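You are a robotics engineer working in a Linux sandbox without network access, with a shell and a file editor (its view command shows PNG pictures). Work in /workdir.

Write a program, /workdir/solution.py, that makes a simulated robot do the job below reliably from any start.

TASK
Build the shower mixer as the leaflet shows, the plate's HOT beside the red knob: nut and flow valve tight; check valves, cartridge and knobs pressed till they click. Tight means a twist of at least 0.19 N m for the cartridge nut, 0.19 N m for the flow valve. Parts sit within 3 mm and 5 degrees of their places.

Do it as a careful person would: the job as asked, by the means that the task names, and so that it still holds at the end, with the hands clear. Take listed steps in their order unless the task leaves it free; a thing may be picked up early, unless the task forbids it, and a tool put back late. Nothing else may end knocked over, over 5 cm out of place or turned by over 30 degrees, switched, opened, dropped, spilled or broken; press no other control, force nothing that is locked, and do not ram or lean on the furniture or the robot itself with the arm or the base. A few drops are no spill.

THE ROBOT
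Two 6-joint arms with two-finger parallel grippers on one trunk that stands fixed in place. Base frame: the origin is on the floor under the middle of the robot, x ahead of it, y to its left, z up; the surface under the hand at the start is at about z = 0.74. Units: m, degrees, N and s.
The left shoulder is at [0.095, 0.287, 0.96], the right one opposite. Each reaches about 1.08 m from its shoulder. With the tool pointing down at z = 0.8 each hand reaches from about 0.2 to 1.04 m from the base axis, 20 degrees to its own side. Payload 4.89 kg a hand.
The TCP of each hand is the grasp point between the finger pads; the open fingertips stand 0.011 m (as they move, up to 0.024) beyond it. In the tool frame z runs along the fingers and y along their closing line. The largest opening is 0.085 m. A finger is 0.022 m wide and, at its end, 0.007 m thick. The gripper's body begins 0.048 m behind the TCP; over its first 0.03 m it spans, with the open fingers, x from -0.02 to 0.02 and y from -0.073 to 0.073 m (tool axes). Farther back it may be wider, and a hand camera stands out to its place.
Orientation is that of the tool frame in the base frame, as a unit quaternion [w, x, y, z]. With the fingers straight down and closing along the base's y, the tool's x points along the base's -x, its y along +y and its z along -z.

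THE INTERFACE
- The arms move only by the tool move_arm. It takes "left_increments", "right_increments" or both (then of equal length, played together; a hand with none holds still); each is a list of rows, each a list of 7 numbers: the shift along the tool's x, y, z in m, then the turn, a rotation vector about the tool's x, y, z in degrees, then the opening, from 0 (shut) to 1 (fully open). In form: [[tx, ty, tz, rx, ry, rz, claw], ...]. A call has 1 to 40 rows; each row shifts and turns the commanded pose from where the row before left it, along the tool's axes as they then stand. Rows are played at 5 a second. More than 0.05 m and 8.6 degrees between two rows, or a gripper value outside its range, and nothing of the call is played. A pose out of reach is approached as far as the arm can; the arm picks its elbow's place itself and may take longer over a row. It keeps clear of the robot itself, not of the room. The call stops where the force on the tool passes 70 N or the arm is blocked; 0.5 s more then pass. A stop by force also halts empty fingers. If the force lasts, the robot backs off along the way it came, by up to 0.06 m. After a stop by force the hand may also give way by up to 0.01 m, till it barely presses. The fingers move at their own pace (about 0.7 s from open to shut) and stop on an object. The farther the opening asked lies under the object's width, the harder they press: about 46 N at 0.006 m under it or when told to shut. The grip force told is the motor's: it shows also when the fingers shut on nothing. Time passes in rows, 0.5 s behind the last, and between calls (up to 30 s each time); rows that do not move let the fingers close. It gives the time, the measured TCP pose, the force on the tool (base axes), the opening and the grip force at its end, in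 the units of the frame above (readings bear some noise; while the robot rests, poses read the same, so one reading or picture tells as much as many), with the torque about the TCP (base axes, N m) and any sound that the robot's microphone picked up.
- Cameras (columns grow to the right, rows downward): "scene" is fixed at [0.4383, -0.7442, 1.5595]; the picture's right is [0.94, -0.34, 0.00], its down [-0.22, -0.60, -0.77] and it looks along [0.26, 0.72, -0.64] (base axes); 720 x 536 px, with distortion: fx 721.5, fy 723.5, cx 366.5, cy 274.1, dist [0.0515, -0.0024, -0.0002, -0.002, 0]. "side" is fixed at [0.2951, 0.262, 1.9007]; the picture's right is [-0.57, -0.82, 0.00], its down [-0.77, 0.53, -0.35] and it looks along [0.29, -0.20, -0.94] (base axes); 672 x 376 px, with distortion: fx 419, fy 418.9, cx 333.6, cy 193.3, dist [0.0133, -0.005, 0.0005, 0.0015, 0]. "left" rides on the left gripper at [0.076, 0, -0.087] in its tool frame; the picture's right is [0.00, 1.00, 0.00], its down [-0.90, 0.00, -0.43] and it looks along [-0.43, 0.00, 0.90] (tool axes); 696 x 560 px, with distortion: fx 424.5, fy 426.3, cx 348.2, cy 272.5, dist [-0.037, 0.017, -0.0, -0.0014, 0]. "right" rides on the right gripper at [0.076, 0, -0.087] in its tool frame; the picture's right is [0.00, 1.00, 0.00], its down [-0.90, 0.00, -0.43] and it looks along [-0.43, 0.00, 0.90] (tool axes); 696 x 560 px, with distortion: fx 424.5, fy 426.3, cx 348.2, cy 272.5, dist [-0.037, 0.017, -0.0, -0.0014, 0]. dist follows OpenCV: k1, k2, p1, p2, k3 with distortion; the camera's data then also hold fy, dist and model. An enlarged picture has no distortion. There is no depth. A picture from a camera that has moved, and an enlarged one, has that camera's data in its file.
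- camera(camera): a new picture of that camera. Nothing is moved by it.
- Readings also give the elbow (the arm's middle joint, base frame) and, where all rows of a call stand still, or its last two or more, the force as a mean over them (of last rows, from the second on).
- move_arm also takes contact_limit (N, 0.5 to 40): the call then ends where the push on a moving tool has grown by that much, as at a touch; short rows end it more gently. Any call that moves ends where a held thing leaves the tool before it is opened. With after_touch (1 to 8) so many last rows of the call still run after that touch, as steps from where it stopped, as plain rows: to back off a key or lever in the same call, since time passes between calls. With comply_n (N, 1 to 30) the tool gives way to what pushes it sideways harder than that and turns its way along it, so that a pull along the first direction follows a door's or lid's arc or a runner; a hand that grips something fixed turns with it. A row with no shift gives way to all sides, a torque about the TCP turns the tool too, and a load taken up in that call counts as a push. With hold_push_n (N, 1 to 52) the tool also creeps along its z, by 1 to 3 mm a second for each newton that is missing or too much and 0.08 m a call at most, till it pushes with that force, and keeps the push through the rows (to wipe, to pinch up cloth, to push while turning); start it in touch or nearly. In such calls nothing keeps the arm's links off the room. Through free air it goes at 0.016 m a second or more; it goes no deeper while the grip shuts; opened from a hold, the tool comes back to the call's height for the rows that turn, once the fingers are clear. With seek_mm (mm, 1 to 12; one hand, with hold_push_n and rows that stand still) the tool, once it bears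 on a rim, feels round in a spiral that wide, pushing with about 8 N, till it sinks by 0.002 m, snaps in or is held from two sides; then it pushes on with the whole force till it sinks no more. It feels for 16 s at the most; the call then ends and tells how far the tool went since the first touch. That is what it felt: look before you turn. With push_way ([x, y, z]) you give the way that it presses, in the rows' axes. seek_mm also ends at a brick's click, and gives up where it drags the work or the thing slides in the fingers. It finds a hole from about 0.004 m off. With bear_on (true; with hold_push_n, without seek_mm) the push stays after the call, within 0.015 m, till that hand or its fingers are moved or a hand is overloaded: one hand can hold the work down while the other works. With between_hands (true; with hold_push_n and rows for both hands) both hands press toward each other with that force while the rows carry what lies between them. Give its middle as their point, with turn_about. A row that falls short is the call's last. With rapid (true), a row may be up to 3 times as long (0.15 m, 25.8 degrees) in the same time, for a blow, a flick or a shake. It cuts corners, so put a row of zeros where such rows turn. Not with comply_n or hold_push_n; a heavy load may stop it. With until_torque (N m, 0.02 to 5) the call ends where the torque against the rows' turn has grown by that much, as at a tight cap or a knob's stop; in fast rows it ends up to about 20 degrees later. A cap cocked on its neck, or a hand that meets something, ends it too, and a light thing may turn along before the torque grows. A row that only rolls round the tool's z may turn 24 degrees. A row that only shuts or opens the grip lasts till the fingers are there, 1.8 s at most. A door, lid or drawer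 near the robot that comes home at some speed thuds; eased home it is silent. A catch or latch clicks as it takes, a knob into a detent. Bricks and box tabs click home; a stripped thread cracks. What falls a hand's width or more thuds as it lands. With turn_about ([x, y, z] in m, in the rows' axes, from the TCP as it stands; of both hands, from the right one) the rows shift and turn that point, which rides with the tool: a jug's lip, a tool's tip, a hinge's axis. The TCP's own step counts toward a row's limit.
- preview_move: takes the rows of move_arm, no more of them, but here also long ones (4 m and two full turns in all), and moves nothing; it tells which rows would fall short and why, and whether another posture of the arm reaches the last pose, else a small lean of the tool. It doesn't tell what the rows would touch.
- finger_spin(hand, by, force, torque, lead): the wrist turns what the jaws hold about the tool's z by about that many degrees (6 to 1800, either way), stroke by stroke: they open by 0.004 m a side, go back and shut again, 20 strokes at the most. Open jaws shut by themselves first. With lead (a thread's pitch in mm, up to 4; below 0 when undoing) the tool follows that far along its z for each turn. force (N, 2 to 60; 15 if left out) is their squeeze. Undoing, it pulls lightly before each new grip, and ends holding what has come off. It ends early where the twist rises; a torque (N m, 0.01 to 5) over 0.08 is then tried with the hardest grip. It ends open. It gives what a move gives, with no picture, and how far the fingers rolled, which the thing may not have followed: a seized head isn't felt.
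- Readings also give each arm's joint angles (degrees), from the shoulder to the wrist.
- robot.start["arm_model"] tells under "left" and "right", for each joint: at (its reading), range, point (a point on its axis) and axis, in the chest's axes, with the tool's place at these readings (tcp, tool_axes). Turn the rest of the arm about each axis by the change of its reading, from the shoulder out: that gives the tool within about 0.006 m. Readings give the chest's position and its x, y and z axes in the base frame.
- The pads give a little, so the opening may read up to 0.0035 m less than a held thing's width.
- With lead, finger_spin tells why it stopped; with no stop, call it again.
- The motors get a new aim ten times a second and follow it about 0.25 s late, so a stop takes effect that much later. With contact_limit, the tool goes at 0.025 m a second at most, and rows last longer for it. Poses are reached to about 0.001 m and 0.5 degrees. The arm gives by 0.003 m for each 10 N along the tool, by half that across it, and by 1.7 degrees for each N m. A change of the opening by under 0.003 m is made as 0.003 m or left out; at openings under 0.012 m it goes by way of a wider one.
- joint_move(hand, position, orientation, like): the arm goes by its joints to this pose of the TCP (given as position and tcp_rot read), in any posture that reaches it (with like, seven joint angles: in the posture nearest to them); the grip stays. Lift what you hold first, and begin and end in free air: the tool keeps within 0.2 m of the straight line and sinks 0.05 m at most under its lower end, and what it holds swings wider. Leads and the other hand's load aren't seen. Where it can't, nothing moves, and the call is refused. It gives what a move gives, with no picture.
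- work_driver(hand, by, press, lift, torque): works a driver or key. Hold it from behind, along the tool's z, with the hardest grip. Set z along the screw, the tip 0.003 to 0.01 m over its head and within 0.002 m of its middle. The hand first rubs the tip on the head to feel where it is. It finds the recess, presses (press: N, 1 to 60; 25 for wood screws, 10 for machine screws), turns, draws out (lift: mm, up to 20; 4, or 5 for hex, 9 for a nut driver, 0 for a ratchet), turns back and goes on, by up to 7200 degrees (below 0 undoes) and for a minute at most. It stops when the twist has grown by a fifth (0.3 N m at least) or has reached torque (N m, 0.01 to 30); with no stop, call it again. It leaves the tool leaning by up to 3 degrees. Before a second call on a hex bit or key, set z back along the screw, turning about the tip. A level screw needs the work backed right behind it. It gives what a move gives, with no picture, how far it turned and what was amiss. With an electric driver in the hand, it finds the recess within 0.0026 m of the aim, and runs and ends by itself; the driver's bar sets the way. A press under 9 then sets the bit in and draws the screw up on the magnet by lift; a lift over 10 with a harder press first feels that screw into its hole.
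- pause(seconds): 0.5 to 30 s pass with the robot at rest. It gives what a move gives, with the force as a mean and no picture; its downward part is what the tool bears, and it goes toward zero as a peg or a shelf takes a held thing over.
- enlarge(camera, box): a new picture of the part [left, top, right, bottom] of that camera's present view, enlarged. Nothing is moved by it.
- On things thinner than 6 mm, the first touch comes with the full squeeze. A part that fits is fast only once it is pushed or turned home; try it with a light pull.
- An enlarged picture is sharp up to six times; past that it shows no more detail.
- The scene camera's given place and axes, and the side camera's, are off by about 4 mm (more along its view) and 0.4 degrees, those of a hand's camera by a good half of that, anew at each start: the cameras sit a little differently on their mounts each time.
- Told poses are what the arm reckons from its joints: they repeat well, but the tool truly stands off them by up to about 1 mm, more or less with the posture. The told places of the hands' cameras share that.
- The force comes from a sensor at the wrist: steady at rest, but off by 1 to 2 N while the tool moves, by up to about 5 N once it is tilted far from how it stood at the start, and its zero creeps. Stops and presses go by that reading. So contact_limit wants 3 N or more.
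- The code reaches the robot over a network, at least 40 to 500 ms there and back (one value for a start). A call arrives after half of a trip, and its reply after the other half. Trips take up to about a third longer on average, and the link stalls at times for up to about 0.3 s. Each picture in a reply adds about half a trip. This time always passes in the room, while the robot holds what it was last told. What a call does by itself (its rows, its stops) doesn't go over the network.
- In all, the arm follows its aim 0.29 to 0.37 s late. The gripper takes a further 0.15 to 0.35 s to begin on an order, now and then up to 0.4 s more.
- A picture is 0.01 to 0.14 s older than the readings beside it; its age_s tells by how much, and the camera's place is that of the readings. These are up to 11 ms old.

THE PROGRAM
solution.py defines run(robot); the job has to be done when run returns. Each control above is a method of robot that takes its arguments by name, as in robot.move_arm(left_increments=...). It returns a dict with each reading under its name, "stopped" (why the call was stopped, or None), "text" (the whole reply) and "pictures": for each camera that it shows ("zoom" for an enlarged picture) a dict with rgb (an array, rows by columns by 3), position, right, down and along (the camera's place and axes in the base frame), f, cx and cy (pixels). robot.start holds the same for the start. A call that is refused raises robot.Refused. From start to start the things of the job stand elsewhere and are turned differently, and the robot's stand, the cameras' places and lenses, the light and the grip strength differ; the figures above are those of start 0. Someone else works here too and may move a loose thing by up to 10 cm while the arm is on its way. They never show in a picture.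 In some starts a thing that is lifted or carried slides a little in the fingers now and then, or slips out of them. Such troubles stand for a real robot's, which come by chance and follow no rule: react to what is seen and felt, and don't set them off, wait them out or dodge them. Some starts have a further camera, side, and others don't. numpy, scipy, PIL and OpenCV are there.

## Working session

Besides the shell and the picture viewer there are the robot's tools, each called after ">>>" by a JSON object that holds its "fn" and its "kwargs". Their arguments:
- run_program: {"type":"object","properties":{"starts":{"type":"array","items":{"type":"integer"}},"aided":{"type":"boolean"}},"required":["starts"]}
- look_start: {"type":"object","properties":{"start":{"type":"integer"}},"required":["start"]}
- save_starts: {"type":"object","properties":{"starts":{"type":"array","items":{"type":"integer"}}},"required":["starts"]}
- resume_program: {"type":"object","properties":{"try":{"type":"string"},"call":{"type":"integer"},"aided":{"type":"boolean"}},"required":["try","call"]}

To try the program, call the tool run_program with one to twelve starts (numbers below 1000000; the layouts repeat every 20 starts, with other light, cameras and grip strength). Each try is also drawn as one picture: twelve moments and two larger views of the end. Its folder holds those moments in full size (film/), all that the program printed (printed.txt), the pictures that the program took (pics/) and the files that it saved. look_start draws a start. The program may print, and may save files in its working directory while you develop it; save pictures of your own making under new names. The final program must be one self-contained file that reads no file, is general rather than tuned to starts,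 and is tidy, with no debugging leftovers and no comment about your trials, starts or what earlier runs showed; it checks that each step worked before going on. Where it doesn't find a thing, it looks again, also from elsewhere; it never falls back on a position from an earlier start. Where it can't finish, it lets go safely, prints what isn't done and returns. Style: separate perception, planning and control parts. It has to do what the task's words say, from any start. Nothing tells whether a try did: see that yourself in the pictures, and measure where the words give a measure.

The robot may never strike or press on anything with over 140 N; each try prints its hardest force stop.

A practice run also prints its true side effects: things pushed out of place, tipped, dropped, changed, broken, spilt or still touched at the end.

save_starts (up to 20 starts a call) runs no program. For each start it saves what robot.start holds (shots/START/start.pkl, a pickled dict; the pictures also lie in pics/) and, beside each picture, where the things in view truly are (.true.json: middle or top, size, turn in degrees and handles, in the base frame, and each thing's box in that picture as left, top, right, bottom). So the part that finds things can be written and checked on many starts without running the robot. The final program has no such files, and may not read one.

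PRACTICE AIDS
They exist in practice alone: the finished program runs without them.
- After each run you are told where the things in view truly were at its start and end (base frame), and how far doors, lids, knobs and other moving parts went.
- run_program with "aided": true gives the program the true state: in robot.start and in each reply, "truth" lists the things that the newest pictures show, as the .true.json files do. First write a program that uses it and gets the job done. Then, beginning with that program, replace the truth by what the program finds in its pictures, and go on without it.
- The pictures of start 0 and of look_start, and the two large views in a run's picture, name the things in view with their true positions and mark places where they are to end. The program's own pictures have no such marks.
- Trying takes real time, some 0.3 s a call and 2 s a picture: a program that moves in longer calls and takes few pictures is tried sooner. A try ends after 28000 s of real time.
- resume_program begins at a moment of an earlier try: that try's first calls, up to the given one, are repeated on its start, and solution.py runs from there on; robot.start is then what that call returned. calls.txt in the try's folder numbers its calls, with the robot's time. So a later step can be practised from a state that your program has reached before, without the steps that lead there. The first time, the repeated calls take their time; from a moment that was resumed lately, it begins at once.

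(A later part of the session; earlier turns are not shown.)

>>> {"fn": "run_program", "kwargs": {"starts": [16,17,2,3], "aided": true}}

```text
start 16: the program ran to its end; ended at 740 s after 329 calls; force stops 0; side effects: none; picture: runs/018_start16/film.png
truly, at the start (base frame, m): trim sleeve middle [0.593, 0.166, 0.769], turned 106.0 degrees; trim sleeve middle [0.784, 0.389, 0.769], turned 86.0 degrees; cover plate middle [0.955, -0.028, 0.747], turned -72.0 degrees; red check valve middle [0.628, 0.335, 0.747], turned -175.0 degrees; blue check valve middle [0.683, 0.079, 0.747], turned -67.0 degrees; thermostat cartridge middle [0.68, 0.391, 0.753], turned -104.0 degrees; cartridge nut middle [0.73, 0.561, 0.751], turned 5.0 degrees; flow valve middle [0.841, -0.005, 0.773], turned -80.0 degrees; temperature knob middle [0.801, 0.493, 0.757], turned 39.0 degrees; flow knob middle [0.77, 0.013, 0.757], turned -44.0 degrees
truly, at the end (base frame, m): trim sleeve middle [0.593, 0.166, 0.769], turned 106.0 degrees; trim sleeve middle [0.784, 0.389, 0.769], turned 86.0 degrees; cover plate middle [0.955, -0.028, 0.747], turned -72.0 degrees; red check valve middle [0.944, 0.134, 0.747], turned 153.0 degrees; blue check valve middle [0.782, 0.196, 0.792], turned -136.0 degrees; thermostat cartridge middle [0.68, 0.391, 0.753], turned -104.0 degrees; cartridge nut middle [0.73, 0.561, 0.751], turned 5.0 degrees; flow valve middle [0.841, -0.005, 0.773], turned -80.0 degrees; temperature knob middle [0.801, 0.493, 0.757], turned 39.0 degrees; flow knob middle [0.77, 0.013, 0.757], turned -44.0 degrees
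[82] TEST DROP blue check valve at [-40.9  -6.6  60.4]
[196] TEST DROP red check valve at [10.4  2.4 73. ]
[217] red check valve: the fingers closed to 0 mm instead of 13 mm
[227] red check valve: no grasp is free
[236] red check valve: no grasp is free
[245] red check valve: no grasp is free
[254] red check valve: no grasp is free
[263] red check valve: no grasp is free
[272] red check valve: no grasp is free
[281] red check valve: no grasp is free
[290] red check valve: no grasp is free
[299] red check valve: no grasp is free
[308] red check valve: no grasp is free
[317] red check valve: no grasp is free
[326] red check valve: no grasp is free
[327] giving up, since the red check valve could not be fitted; not fitted: red check valve, cartridge, cartridge nut, flow valve, cartridge's sleeve, flow valve's sleeve, cover plate, red knob, black knob

start 17: the program ran to its end; ended at 1669 s after 666 calls; force stops 0; side effects: none; picture: runs/018_start17/film.png
truly, at the start (base frame, m): trim sleeve middle [0.605, -0.154, 0.769], turned 78.0 degrees; trim sleeve middle [0.771, 0.196, 0.769], turned 177.0 degrees; cover plate middle [0.867, -0.534, 0.747], turned 85.0 degrees; red check valve middle [0.697, -0.09, 0.747], turned -39.0 degrees; blue check valve middle [0.632, -0.22, 0.747], turned -56.0 degrees; thermostat cartridge middle [0.721, -0.01, 0.753], turned -144.0 degrees; cartridge nut middle [0.72, 0.091, 0.751], turned -117.0 degrees; flow valve middle [0.75, -0.364, 0.759], turned -96.0 degrees; temperature knob middle [0.925, -0.071, 0.757], turned -95.0 degrees; flow knob middle [0.602, -0.34, 0.757], turned 51.0 degrees
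truly, at the end (base frame, m): trim sleeve middle [0.806, -0.129, 0.809], turned 77.0 degrees; trim sleeve middle [0.789, -0.224, 0.809], turned 168.0 degrees; cover plate middle [0.798, -0.177, 0.821], turned -101.0 degrees; red check valve middle [0.815, -0.18, 0.792], turned -42.0 degrees; blue check valve middle [0.781, -0.174, 0.792], turned -90.0 degrees; thermostat cartridge middle [0.807, -0.13, 0.816], turned -27.0 degrees; cartridge nut middle [0.807, -0.13, 0.807], turned -29.0 degrees; flow valve middle [0.789, -0.224, 0.819], turned -158.0 degrees; temperature knob middle [0.807, -0.129, 0.853], turned -102.0 degrees; flow knob middle [0.789, -0.224, 0.853], turned -13.0 degrees
[164] cartridge: it slipped out of the fingers
[264] TEST DROP flow valve at [  -8.1 -105.3   67.7]
[344] TEST DROP cartridge's sleeve at [-18.3  47.9 122. ]
[438] TEST DROP flow valve's sleeve at [ -2.2 -47.7 122. ]
[494] TEST DROP cover plate at [  1.4  -0.6 138.8]
[559] TEST DROP red knob at [ -5.5  48.6 122. ]
[632] black knob: it slid in the fingers
[664] black knob: fitted

start 2: the program ran to its end; ended at 1837 s after 578 calls; force stops 0; side effects: none; picture: runs/018_start2/film.png
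truly, at the start (base frame, m): trim sleeve middle [0.568, 0.17, 0.769], turned 94.0 degrees; trim sleeve middle [0.574, 0.325, 0.769], turned 153.0 degrees; cover plate middle [0.951, -0.243, 0.747], turned 23.0 degrees; red check valve middle [0.642, 0.062, 0.747], turned 127.0 degrees; blue check valve middle [0.72, -0.231, 0.747], turned -37.0 degrees; thermostat cartridge middle [0.868, -0.034, 0.753], turned -105.0 degrees; cartridge nut middle [0.651, 0.256, 0.751], turned -90.0 degrees; flow valve middle [0.783, -0.101, 0.758], turned 58.0 degrees; temperature knob middle [0.779, 0.261, 0.757], turned 153.0 degrees; flow knob middle [0.644, -0.061, 0.757], turned -62.0 degrees
truly, at the end (base frame, m): trim sleeve middle [0.769, -0.015, 0.809], turned 108.0 degrees; trim sleeve middle [0.752, 0.079, 0.809], turned 102.0 degrees; cover plate middle [0.76, 0.032, 0.821], turned -80.0 degrees; red check valve middle [0.777, 0.034, 0.792], turned -178.0 degrees; thermostat cartridge middle [0.753, 0.079, 0.816], turned -55.0 degrees; cartridge nut middle [0.753, 0.079, 0.807], turned -166.0 degrees; flow valve middle [0.769, -0.016, 0.819], turned 103.0 degrees; temperature knob middle [0.753, 0.079, 0.853], turned 119.0 degrees; flow knob middle [0.769, -0.016, 0.853], turned -172.0 degrees
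[277] TEST DROP cartridge's sleeve at [ -0.8  55.  122. ]
[349] TEST DROP flow valve's sleeve at [ -7.2 -46.3 122. ]
[407] TEST DROP cover plate at [  5.4  -2.2 138.8]
[429] cover plate: it slid in the fingers
[440] cover plate: no grasp is free
[481] TEST DROP red knob at [ -0.  50. 122.]
[525] TEST DROP black knob at [-42.4 -56.2 122. ]
[528] black knob: dropped
[575] black knob: fitted

start 3: the program ran to its end; ended at 1864 s after 623 calls; force stops 0; side effects: none; picture: runs/018_start3/film.png
truly, at the start (base frame, m): trim sleeve middle [0.554, 0.167, 0.769], turned 95.0 degrees; trim sleeve middle [0.751, 0.246, 0.769], turned -142.0 degrees; cover plate middle [0.802, -0.368, 0.747], turned 59.0 degrees; red check valve middle [0.486, 0.042, 0.747], turned -134.0 degrees; blue check valve middle [0.5, -0.117, 0.747], turned -74.0 degrees; thermostat cartridge middle [0.776, 0.006, 0.753], turned 98.0 degrees; cartridge nut middle [0.539, 0.245, 0.751], turned 174.0 degrees; flow valve middle [0.717, -0.149, 0.759], turned -13.0 degrees; temperature knob middle [0.637, 0.225, 0.757], turned -3.0 degrees; flow knob middle [0.646, -0.26, 0.757], turned 121.0 degrees
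truly, at the end (base frame, m): trim sleeve middle [0.645, 0.018, 0.809], turned 81.0 degrees; trim sleeve middle [0.957, 0.258, 0.768], turned 158.0 degrees; cover plate middle [0.802, -0.368, 0.747], turned 59.0 degrees; red check valve middle [0.663, -0.028, 0.792], turned -174.0 degrees; blue check valve middle [0.629, -0.029, 0.792], turned 61.0 degrees; thermostat cartridge middle [0.644, 0.019, 0.816], turned 166.0 degrees; cartridge nut middle [0.644, 0.019, 0.807], turned 179.0 degrees; flow valve middle [0.647, -0.077, 0.819], turned 94.0 degrees; temperature knob middle [0.637, 0.225, 0.757], turned -3.0 degrees; flow knob middle [0.646, -0.26, 0.757], turned 121.0 degrees
[70] TEST DROP blue check valve at [-48.1   5.5  58.7]
[91] blue check valve: the fingers closed to 0 mm instead of 13 mm
[202] TEST DROP red check valve at [15.8  0.4 73. ]
[306] TEST DROP cartridge at [-4.5 83.1 80. ]
[384] TEST DROP cartridge nut at [ -1.2  55.4 122. ]
[449] TEST DROP flow valve at [  1.1 -84.1  80. ]
[514] TEST DROP cartridge's sleeve at [  1.4  72.9 122. ]
[584] flow valve's sleeve: no way leads there
[585] flow valve's sleeve: no way leads there
[586] flow valve's sleeve: no way leads there
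[587] flow valve's sleeve: no way leads there
[588] flow valve's sleeve: no way leads there
[589] flow valve's sleeve: no way leads there
[592] flow valve's sleeve: no way leads there
[595] flow valve's sleeve: no way leads there
[598] flow valve's sleeve: no way leads there
[601] flow valve's sleeve: no way leads there
[604] flow valve's sleeve: no way leads there
[607] flow valve's sleeve: no way leads there
[610] flow valve's sleeve: no way leads there
[613] flow valve's sleeve: no way leads there
[616] flow valve's sleeve: no way leads there
[619] flow valve's sleeve: no way leads there
[622] giving up, since the flow valve's sleeve could not be fitted; not fitted: flow valve's sleeve, cover plate, red knob, black knob
```

```bash
cd /workdir && ls && wc -l src/*.py && ls runs | tail -10 && cat mk.sh lg.sh
```

```text
__pycache__
exp
lg.sh
mk.sh
old
pics
runs
shots
show.sh
solution.py
src
start0
tmp
tools_montage.py
  129 src/a_geometry.py
  344 src/b_shapes.py
  200 src/c_vision.py
  216 src/d_finding.py
  244 src/e_scene.py
  345 src/f_planning.py
  152 src/g_control.py
  374 src/h_job.py
 2004 total
016_start16
016_start17
016_start18
016_start19
016_start5
017_start15
018_start16
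018_start17
018_start2
018_start3
#!/bin/bash
# mk.sh [dev [STATEFILE]] 
cd /workdir
cat src/[a-z]_*.py > solution.py
if [ "$1" = dev ]; then cat exp/harness.py >> solution.py; fi
if [ -n "$2" ]; then echo "RESUME = '$(readlink -f $2)'" >> solution.py; fi
python3 -m py_compile solution.py
#!/bin/bash
# lg.sh RUN FROM TO : log lines between call numbers
awk -v a=$2 -v b=$3 '{ if ($1 ~ /^[0-9]+$/) n=$1; if (n>=a && n<=b) print }' runs/$1/log.txt | sed 's/; the commanded pose.*//; s/ (left hand)//; s/ (right hand)//; s/  */ /g; s/\[ /[/g' | grep -v "identify q0\.[0-3]" | cut -c1-${4:-200}
```

```bash
cd /workdir && cat src/f_planning.py
```

```text
# ======================================================================================
# Planning
# ======================================================================================

LOOK_HEIGHT, LINK_RADIUS = 0.075, 0.065


class Kinematics:
    """One arm's joints, from the robot's arm model."""

    def __init__(self, model, chest):
        limits = np.array(model["range"], float)
        live = limits[:, 1] > limits[:, 0]
        self.limits, self.at = limits[live], np.array(model["at"], float)[live]
        self.points = chest.apply(np.array(model["point"])[live])
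        self.axes = unit(np.array(model["axis"])[live]) @ chest.R.T
        self.home = chest @ Pose(model["tcp"], orthonormal(np.array(model["tool_axes"], float).T))
        self.base = self.points[0]

    def forward(self, joints):
        R, shift, points, axes = np.tile(np.eye(3), (len(joints), 1, 1)), np.zeros((len(joints), 3)), [], []
        for point, axis, angle in zip(self.points, self.axes, (joints - self.at).T):
            points.append(R @ point + shift)
            axes.append(R @ axis)
            R = R @ turn(axis, angle)
            shift = points[-1] - R @ point
        return R @ self.home.p + shift, R @ self.home.R, np.stack(points, 1), np.stack(axes, 1)

    def solve(self, positions, rotations):
        """For each pose: the joint angles, whether they are safely usable, and points along the forearm and wrist."""
        wrists = positions + rotations @ WRIST_AT
        joints = np.tile(self.at, (len(positions), 1))
        joints[:, 0] += self.axes[0, 2] * wrapped(bearing(wrists - self.base) - bearing(self.home.p - self.base))
        for _ in range(16):
            tcp, R, points, axes = self.forward(joints)
            wrist = tcp + R @ WRIST_AT
            error = np.hstack([wrists - wrist, 0.2 * (rotations[..., 2] - R[..., 2])])
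            J = np.dstack([np.cross(axes, wrist[:, None] - points), 0.2 * np.cross(axes, R[:, None, :, 2])])[:, :5]
            step = np.linalg.solve(J @ J.transpose(0, 2, 1) + 1e-5 * np.eye(5), J @ error[..., None])[..., 0]
            joints[:, :5] += np.degrees(step) / np.maximum(1, np.abs(step).max(1, keepdims=True) / 0.35)
        roll = bearing(np.einsum("nji,nj->ni", R, rotations[..., 0])) * np.sign(self.axes[5] @ self.home.axis)
        joints[:, 5] = wrapped(joints[:, 5] + roll)
        usable = (np.abs(error).max(1) < MM) & ((joints > self.limits[:, 0] + 12)
                                                & (joints < self.limits[:, 1] - 12)).all(1)
        for point in (positions, wrists):
            own_side = point[:, 1] * np.sign(self.base[1])
            usable &= (point[:, 0] > 0.26) & (own_side > -np.minimum(0.32, point[:, 0] - 0.26))
            usable &= np.linalg.norm((point - self.base)[:, :2], axis=1) > 0.3
        chain = [points[:, 2], points[:, 3], points[:, 4], wrist]
        links = [a + share * (b - a) for a, b in zip(chain, chain[1:]) for share in (0.25, 0.5, 0.75, 1)]
        camera = positions + rotations @ CAMERA_AT
        usable &= np.linalg.norm(np.stack(links[:4], 1) - camera[:, None], axis=2).min(1) > 0.11
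        return joints, usable, np.stack(links, 1)

    def strain(self, joints):
        """Grows as the elbow straightens and the wrist nears the ends of its travel."""
        return ramp(joints[:, 2], 70, 10) ** 2 * 2 + ramp(np.abs(joints[:, 5]), 20, 160) ** 2 * 1.5


@functools.lru_cache(None)
def design_grasps(shape, grip, lean, tilts):
    """Ways to hold a part with the tool leaning by an angle from its axis, each a cost and the tool's pose.

    The poses are given in the frame of the grip's axis and close along its y. The hand stays off a table that
    the part rests on at any of the tilts.
    """
    axes, tip = tool_axes(0, lean), fingertip(grip.width * MM)
    flat = axes[:, [0, 2]]
    surface = shape.surface - [0, grip.y * MM, 0]
    downs = [-turn(EY, tilt)[2] for tilt in tilts]
    line = np.outer(np.arange(grip.low, grip.high + 0.1) * MM, EZ) @ flat
    beside = np.abs(surface[:, 1]) / MM - grip.width / 2
    wider = np.unique(np.round(surface[(beside > 0.6) & (beside < 22)] @ flat / MM), axis=0) * MM
    steps = np.arange(-0.02, 0.02, 0.5 * MM)
    tips = line.mean(0) + [0, 0.008] + np.stack(np.meshgrid(steps, steps), -1).reshape(-1, 2)
    inside = np.minimum(PAD_HALF_WIDTH - np.abs(line[:, 0] - tips[:, :1]),
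                        PAD_LENGTH / 2 - np.abs(line[:, 1] - tips[:, 1:] + PAD_LENGTH / 2))
    hold = ramp(inside, 0, 5 * MM).sum(1)
    spare = np.min([(surface @ down).max() - tips @ (down @ flat) - PAD_HALF_WIDTH * abs(down @ axes[:, 0])
                    for down in downs], 0)
    off_middle = np.abs(tips - [0, 0.009] - shape.middle @ flat).sum(1) / MM
    merit = np.minimum(hold, 14) + 0.5 * np.minimum(spare / MM, 3) - 0.06 * off_middle
    valid = (spare > 0.8 * MM) & (hold > 2) & (tips[:, 1] - tip + PALM_AT + 4 * MM < (surface @ axes[:, 2]).min())
    chosen, grasps = [], []
    for k in np.flatnonzero(valid)[np.argsort(-merit[valid])]:
        if chosen and (merit[k] < merit[chosen[0]] - 6 or np.abs(tips[chosen] - tips[k]).max(1).min() < 6 * MM):
            continue
        if ((np.abs(wider[:, 0] - tips[k, 0]) < PAD_HALF_WIDTH + MM) & (wider[:, 1] < tips[k, 1] + MM)).any():
            continue
        chosen.append(k)
        for flip in (0, 180):
            pose = Pose(flat @ (tips[k] - [0, tip]), axes @ turn(EZ, flip))
            palm = pose.apply(np.vstack([box_surface(low, high, 1.0) for low, high in PALM_BOXES]))
            if all((palm @ down).max() + 6 * MM < (surface @ down).max() for down in downs):
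                cost = 2 * ramp(hold[k], 12, 2) + 0.1 * (merit[chosen[0]] - merit[k]) + 1.5 * ramp(off_middle[k], 12, 36)
                grasps.append((cost, pose))
        if len(chosen) == 4:
            break
    return grasps


@dataclass
class Plan:
    """One handling of a part: the hand takes it at grasp and brings it to goal, a pose of the part.

    A plan that does not fit the part puts it back on the table with the rotation stance, turned about the vertical.
    """
    cost: float
    side: str
    grasp: Pose
    grip: Grip
    opening: float
    goal: Pose = None
    stance: np.ndarray = None

    @property
    def fits(self):
        return self.stance is None


@dataclass
class Load:
    """A part in a hand: its pose in the tool frame and the opening of the fingers on it."""
    part: Part
    pose: Pose
    width: float

    def tool_for(self, goal):
        """The tool's pose that brings the part to a goal."""
        return goal @ self.pose.inverse()


class Planner:
    """Chooses grasps, places and routes that the arms can reach and that keep clear of the scene."""

    CLEARANCE_COSTS = ((10 * MM, 0.3), (6 * MM, 0.6), (3.5 * MM, 1.5), (1.2 * MM, np.inf))

    def __init__(self, scene, arms):
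        self.scene, self.arms = scene, arms

    def assess(self, side, poses, opening, obstacles):
        """The cost of each tool pose, entered from above; infinite where it is out of reach or blocked."""
        positions, rotations = stacked(poses)
        arm = self.arms[side]
        joints, usable, links = arm.solve(positions, rotations)
        usable &= arm.solve(positions + 0.05 * EZ, rotations)[1]
        usable &= obstacles.lift(links, LINK_RADIUS) < 0
        cost = np.where(usable, arm.strain(joints), np.inf)
        points = carried(hand_points(round(opening, 3), 4 * MM), positions[usable], rotations[usable])
        for margin, price in self.CLEARANCE_COSTS:
            cost[usable] += np.where(obstacles.lift(points, margin) > 0, price, 0)
        return cost

    def rank(self, plans, obstacles):
        """The plans whose grasps can be made, with the cost of those added, the cheapest first."""
        def key(plan):
            return plan.side, plan.opening

        for (side, opening), group in itertools.groupby(sorted(plans, key=key), key):
            group = list(group)
            for plan, cost in zip(group, self.assess(side, [plan.grasp for plan in group], opening, obstacles)):
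                plan.cost += cost
        return sorted((plan for plan in plans if plan.cost < np.inf), key=lambda plan: plan.cost)

    def variants(self, cost, grasp, grip, **more):
        """A grasp by either arm, with the fingers opened generously or sparingly."""
        return [Plan(cost + price, side, grasp, grip, min(grip.width * MM + extra, WIDEST), **more)
                for side in self.arms for extra, price in ((14 * MM, 0.0), (7 * MM, 0.7))]

    def fittings(self, part, pose, obstacles):
        """Plans that take the upright part from above and bring it to its seat."""
        if pose.tilt > 12:
            return []
        seat, plans = self.scene.seat(part), []
        for grip in (grip for grip in part.grips if grip.tips is not None):
            at = np.array([0, grip.y, grip.tips]) * MM + fingertip(grip.width * MM) * EZ
            holds = [Pose(at, tool_axes(spin)) for spin in grip.spins]
            ends = {side: self.assess(side, [seat @ hold for hold in holds], (grip.width + 12) * MM, obstacles)
                    for side in self.arms}
            for k, hold in enumerate(holds):
                for plan in self.variants(0.0, pose @ hold, grip):
                    end = k if part.symmetry == 360 else ends[plan.side].argmin()
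                    plan.cost, plan.goal = plan.cost + ends[plan.side][end], seat @ holds[end] @ hold.inverse()
                    plans.append(plan)
        return self.rank([plan for plan in plans if plan.cost < np.inf], obstacles)

    def turnovers(self, part, pose, tilt, obstacles):
        """Plans, as yet without a goal, whose grasps let the part be put down at the tilt."""
        lying, plans = 28 < pose.tilt < 152, []
        now = 5 * round(pose.tilt / 5) if lying else 180 * round(pose.tilt / 180)
        level = turn(EZ, bearing(pose.axis)) @ turn(EY, pose.tilt)
        for grip, tool_tilt in itertools.product(part.grips, (0, -20, 20, -40, -50)):
            lean = now + tool_tilt
            if abs(lean - tilt) > 50:
                continue
            frames = [level] if lying else [pose.R @ turn(EZ, spin) for spin in grip.spins[::2]]
            for (cost, hold), frame in itertools.product(design_grasps(part.shape, grip, lean, (now, tilt)), frames):
                plans += self.variants(cost + (abs(tool_tilt) + abs(lean - tilt)) / 100,
                                       Pose(pose.apply([0, grip.y * MM, 0]), frame) @ hold, grip,
                                       stance=turn(EY, tilt) @ frame.T @ pose.R)
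        length = 2 * part.shape.middle[2]
        if tilt > 0 and abs(pose.tilt - tilt) < 15:
            middle, lowest = pose.apply(part.shape.middle), pose.apply(part.shape.hull)[:, 2].min()
            at = [*middle[:2], max(lowest + 2.5 * MM, middle[2] - 0.012) + fingertip(length)]
            for side, aside in itertools.product((-90, 90), (0, -6, 6)):
                grasp = Pose(at, tool_axes(bearing(pose.axis) + side)) @ Pose(aside * MM * EX)
                plans += self.variants(2.5 + abs(aside) / 10, grasp, Grip(length / MM, 0, length / MM),
                                       stance=turn(EY, tilt) @ level.T @ pose.R)
        return self.rank(plans, obstacles)

    def free_spots(self, part, side, start, obstacles):
        """Places on the table with room for a part that a hand holds at the point start, the handiest first."""
        xs, ys = np.meshgrid(np.arange(0.35, 1.0, 0.03), np.arange(-0.7, 0.7, 0.03))
        spots = np.c_[xs.ravel(), ys.ravel(), np.full(xs.size, TABLE)]
        room, inset = obstacles.room(spots) - part.shape.radius, self.scene.inset(spots) - part.shape.radius
        seat = self.scene.seat(part).p

        def distance(point):
            return np.linalg.norm((spots - point)[:, :2], axis=1)

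        nearest = min(self.arms, key=lambda name: np.linalg.norm(self.arms[name].base - seat))
        cost = distance(start) + 0.7 * distance(seat) + 0.3 * ramp(room, 0.11, 0.04) + 0.4 * ramp(inset, 0.16, 0.05)
        for name in {side, nearest}:
            cost += 0.6 * ramp(np.abs(distance(self.arms[name].base) - 0.6), 0.12, 0.3)
        cost[(room < 0.02) | (inset < 0.04)] = np.inf
        for _ in range(16):
            if cost.min() < np.inf:
                spot = spots[cost.argmin()]
                cost[distance(spot) < 0.05] = np.inf
                yield spot

    def place_for(self, load, plan, obstacles):
        """Where to put down a part that is held as planned, such that its next handling goes well."""
        part = load.part
        for spot in self.free_spots(part, plan.side, plan.grasp.p, obstacles):
            goals = [Pose(spot, turn(EZ, yaw) @ plan.stance) @ Pose(-part.shape.middle) for yaw in range(0, 360, 20)]
            goals = [goal.raised(TABLE - goal.apply(part.shape.hull)[:, 2].min()) for goal in goals]
            tools = [load.tool_for(goal) for goal in goals]
            costs = self.assess(plan.side, tools, plan.opening, obstacles)
            costs += [abs(wrapped(tool.yaw - plan.grasp.yaw)) / 400 for tool in tools]
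            for k in np.argsort(costs)[:9]:
                if costs[k] < 2.5 and self.can_go_on(part, goals[k], obstacles):
                    return goals[k]
        return None

    def can_go_on(self, part, pose, obstacles):
        """Whether a part at this pose can be fitted, or stood up, without trouble."""
        if pose.tilt < 12:
            return any(plan.cost < 6 for plan in self.fittings(part, pose, obstacles))
        return any(plan.cost < 4 for plan in self.turnovers(part, pose, 0, obstacles))

    def plan(self, part, bias):
        """The next handling of a part; bias adds a cost to each plan."""
        obstacles = Relief(self.scene.things(but=part))
        plans = self.fittings(part, part.pose, obstacles)
        for tilt in (tilt for tilt in part.rests if tilt <= 90):
            for plan in self.turnovers(part, part.pose, tilt, obstacles):
                plan.cost += 6 if tilt == 0 else 10 + 4 * (part.pose.tilt < 12)
                plans.append(plan)
        failures = collections.Counter()
        for plan in sorted(plans, key=lambda plan: plan.cost + bias(plan)):
            load = Load(part, plan.grasp.inverse() @ part.pose, plan.grip.width * MM)
            kind = (plan.side, plan.fits or round(plan.stance[2, 2]), *np.round(load.pose.axis, 1))
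            if failures[kind] > (4 if plan.fits else 0):
                continue
            if not plan.fits:
                plan.goal = self.place_for(load, plan, obstacles)
            if plan.goal is not None and self.route(plan.side, plan.grasp, load.tool_for(plan.goal), load):
                return plan
            failures[kind] += 1
        return None

    def route(self, side, start, goal, load=None):
        """Poses that lead the tool over the things from above start to above goal.

        A held part is kept low, with room for its far ends to sag, and away from the table's edge and the body.
        """
        obstacles = Relief(self.scene.things(but=load and load.part))
        points, margin, floor = hand_points(WIDEST, 12 * MM), 0.016, 0.08
        if load:
            shape = load.part.shape
            cargo = load.pose.apply(np.vstack([thinned(shape.surface, 500), thinned(shape.hull, 100)]))
            cargo[:, 2] += 0.25 * np.maximum(np.linalg.norm(cargo[:, :2], axis=1) - 0.04, 0)
            points, margin, floor = np.vstack([hand_points(round(load.width, 3), 12 * MM), cargo]), 0.01, 0.012
        way = (goal.p - start.p) * [1, 1, 0]
        aside = np.cross(EZ, unit(way) if np.linalg.norm(way) > 0.01 else EY)
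        vias = [start.p + way / 2] + [start.p + share * way + sign * offset * aside for share in (0.2, 0.55, 0.9)
                                      for offset in (0.05, 0.1, 0.16, 0.24) for sign in (-1, 1)]
        swing = wrapped(goal.yaw - start.yaw)
        for sweep, tilting in itertools.product((swing, swing - 360 * np.sign(swing)), (1.0, 0.25)):
            options = []
            for via in vias:
                positions, rotations = self._sweep(start, via, goal, sweep, tilting)
                if load:
                    positions[:, 2] = TABLE
                needed = positions[:, 2] + obstacles.lift(carried(points, positions, rotations), margin, floor)
                positions[:, 2] = self._drape(np.maximum(positions[:, 2], needed))
                steps = np.linalg.norm(np.diff(np.vstack([start.p, positions, goal.p]), axis=0), axis=1)
                cost = steps.sum()
                if load:
                    risk = 15 * (carried(cargo, positions, rotations)[..., 2].min(1) - TABLE)
                    risk += 10 * ramp(self.scene.inset(positions), 0.08, 0.0) + 5 * self.scene.over_body(positions)
                    cost += (risk[1:] * steps[1:-1]).sum()
                options.append((cost, positions, rotations))
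            for _, positions, rotations in sorted(options, key=lambda option: option[0]):
                links = self.arms[side].solve(positions, rotations)[2]
                needed = positions[:, 2] + obstacles.lift(links, LINK_RADIUS)
                positions[:, 2] = np.maximum(positions[:, 2], self._drape(needed))
                joints, usable, _ = self.arms[side].solve(positions, rotations)
                if usable[4:].all() and np.abs(np.diff(joints, axis=0)).max() < 40:
                    return [Pose(p, R) for p, R in zip(positions, rotations)]
        return None

    @staticmethod
    def _sweep(start, via, goal, sweep, tilting):
        """Poses along two straight legs that turn evenly about the vertical by sweep.

        The tool sheds its first tilt, and takes on its last one, within the share tilting of the way.
        """
        corners = np.array([start.p, via, goal.p])
        along = np.r_[0, np.cumsum(np.linalg.norm(np.diff(corners[:, :2], axis=0), axis=1) + 1e-6)]
        first, last = (rotvec(turn(EZ, -pose.yaw) @ pose.R @ TOOL_DOWN) for pose in (start, goal))
        tilt = np.degrees(np.linalg.norm(last - first) if tilting == 1 else np.linalg.norm([first, last]) / tilting)
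        shares = np.linspace(0, 1, int(max(along[-1] / 0.015, abs(sweep) / 6, tilt / 5)) + 2)
        positions = np.c_[np.interp(shares * along[-1], along, corners[:, 0]),
                          np.interp(shares * along[-1], along, corners[:, 1]),
                          np.interp(shares, (0, 1), corners[::2, 2])]
        tilts = np.outer(ramp(shares, tilting, 0), first) + np.outer(ramp(shares, 1 - tilting, 1), last)
        return positions, turn(EZ, start.yaw + shares * sweep) @ Rotation.from_rotvec(tilts).as_matrix() @ TOOL_DOWN

    @staticmethod
    def _drape(heights):
        """The lowest gently sloping profile that stays above the heights and their neighbours."""
        apart = np.abs(np.subtract.outer(np.arange(len(heights)), np.arange(len(heights))))
        return (heights - 0.02 * np.maximum(apart - 1, 0)).max(1)

    def viewpoints(self, side, target, distance):
        """Tool poses from which the arm can look at the target, the easiest first."""
        facing = bearing(target - self.arms[side].base)
        poses = [looking_at(target, distance + more, facing + yaw, pitch)
                 for more, pitch, yaw in itertools.product((0, 0.07), (20, 0, 40, 55), (0, -40, 40, -80, 80))]
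        costs = self.assess(side, poses, WIDEST, Relief(self.scene.things())) + 0.01 * np.arange(len(poses))
        return [poses[k] for k in np.argsort(costs) if costs[k] < 2.0]
```

```bash
cd /workdir && cat src/g_control.py
```

```text
# ======================================================================================
# Control: one arm
# ======================================================================================

FAST, CARRYING, SLOW, CREEPING = (0.04, 8.0), (0.018, 6.5), (0.004, 3.0), (0.002, 3.0)
TOUCH = 4.0


class Setback(Exception):
    """A step went wrong in a way that a new attempt may put right."""


class Failure(Exception):
    """The job cannot be finished."""


class Arm:
    """One arm with its gripper and camera. Both arms share the dict of the latest readings."""

    def __init__(self, robot, side, readings):
        self.robot, self.side, self.readings = robot, side, readings
        self.camera = Camera()
        self.lens = View(robot.start["pictures"][side], self.camera)
        self.mount = self.pose.inverse() @ self.lens.told
        self.opening = self.width
        self.aim = self.pose
        self.load = None
        self.clicked = False

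    @property
    def pose(self):
        w, x, y, z = self.readings[self.side + "_tcp_rot"]
        return Pose(self.readings[self.side + "_position"] + self.camera.offset,
                    Rotation.from_quat([x, y, z, w]).as_matrix())

    @property
    def width(self):
        return self.readings[self.side + "_width"]

    @property
    def force(self):
        return np.array(self.readings[self.side + "_wrist_force"], float)

    def call(self, control, **arguments):
        try:
            reply = getattr(self.robot, control)(**arguments)
        except self.robot.Refused as refusal:
            raise Setback(f"{control} was refused: {refusal}") from refusal
        self.readings.update({key: value for key, value in reply.items() if key.startswith(("left_", "right_"))})
        heard = " ".join(line for line in reply["text"].splitlines() if line.startswith("heard"))
        self.clicked = (self.clicked or "snap" in heard or "click" in heard) and "pop" not in heard
        return reply

    def play(self, steps, **options):
        """Plays up to 40 steps, each a shift and a turn in the tool's axes; tells why they were stopped, if they were."""
        claw = float(np.clip(self.opening / WIDEST, 0, 1))
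        rows = [[*map(float, step), claw] for step in steps]
        stopped = self.call("move_arm", **{self.side + "_increments": rows}, **options)["stopped"]
        if self.load and (self.width < 0.7 * self.load.width or "left the tool" in (stopped or "")):
            self.load = replace(self.load, width=self.width) if self.width > 4 * MM else None
            raise Setback("it slid in the fingers" if self.load else "it slipped out of the fingers")
        return stopped

    def wait(self, rows=1, **options):
        return self.play(np.zeros((rows, 6)), **options)

    def follow(self, poses, pace, **options):
        """Moves through the poses in steps no longer than the pace (m, degrees); tells why it stopped, if it did.

        The arm comes to rest with some scatter about its aim, so only a share of a small miss is made up for.
        """
        poses, shortfalls = list(poses), 0
        while poses:
            at, steps, miss = self.pose, [], self.pose.p - self.aim.p
            if np.linalg.norm(miss) < 1.5 * MM:
                at = at.shifted(-0.65 * miss)
            while poses and len(steps) < 39:
                count = max(1, int(np.ceil(np.max(np.divide(at.gap(poses[0]), pace)))))
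                step = np.r_[at.local(poses[0].p), rotvec(at.R.T @ poses[0].R)] / count
                steps.append(np.r_[step[:3], np.degrees(step[3:])])
                at = poses.pop(0) if count == 1 else at @ Pose().twisted(step, np.zeros(3))
            stopped = self.play(steps + [np.zeros(6)], **options)
            self.aim = self.pose if stopped else at
            if stopped:
                return stopped
            if at.gap(self.pose)[0] > 0.005 or at.gap(self.pose)[1] > 3:
                poses, shortfalls = [at] + poses, shortfalls + 1
                if shortfalls > 2:
                    return "the arm fell short"
        return None

    def move(self, poses, pace=FAST):
        stopped = self.follow(poses, pace)
        if stopped:
            raise Setback(stopped)

    def feel(self, goal, pace=SLOW):
        """Moves to the goal till something is touched; gives the distance that is left."""
        before = self.force
        for _ in range(2):
            stopped = self.follow([goal], pace, contact_limit=TOUCH)
            if not stopped or np.linalg.norm(self.force - before) > 0.6 * TOUCH:
                break
        return self.pose.gap(goal)[0]

    def rise(self, height):
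        self.move([self.pose.raised(height)], CARRYING)

    def open(self, opening):
        self.load = None
        if abs(opening - self.opening) > MM:
            self.opening = opening
            self.wait()

    def grasp(self, width):
        self.open(0.0)
        self.wait(2)
        if not 0.8 * width - MM < self.width < width + 4 * MM:
            raise Setback(f"the fingers closed to {self.width / MM:.0f} mm instead of {width / MM:.0f} mm")

    def push(self, forces):
        """Pushes along the tool with rising forces till something clicks, then eases off; tells whether it did."""
        for force in forces:
            if not self.clicked:
                self.wait(6, hold_push_n=force)
        self.wait(4, hold_push_n=2)
        return self.clicked

    def spin(self, degrees, lead, torque):
        """Turns a threaded part stroke by stroke; tells whether the twist rose to the torque."""
        reply = self.call("finger_spin", hand=self.side, by=degrees, force=20, torque=torque,
                          lead=float(np.copysign(lead, degrees)))
        self.opening = self.width
        return "twist" in (reply["stopped"] or "")

    def look(self, target=None, size=None):
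        """A new picture: the whole view, or the part of it that spans size around the target."""
        reply = None
        if target is not None:
            camera = self.pose @ self.mount @ self.camera.correction
            half = max(58.0, 0.62 * size * self.lens.focal[0] / max(camera.local(target)[2], 0.03))
            if half < 0.45 * self.lens.size[0]:
                half = half * self.lens.size / self.lens.size[0]
                centre = np.clip(self.lens.project(target, camera), half, self.lens.size - half)
                box = [int(edge) for edge in np.r_[centre - half, centre + half]]
                reply = self.call("enlarge", camera=self.side, box=box)["pictures"]["zoom"]
        picture = reply or self.call("camera", camera=self.side)["pictures"][self.side]
        width = self.width + (MM if self.load else 0)
        boxes = [(self.pose, low, high) for low, high in np.vstack([finger_boxes(width), PALM_BOXES[:1]])]
        return View(picture, self.camera, boxes)
```

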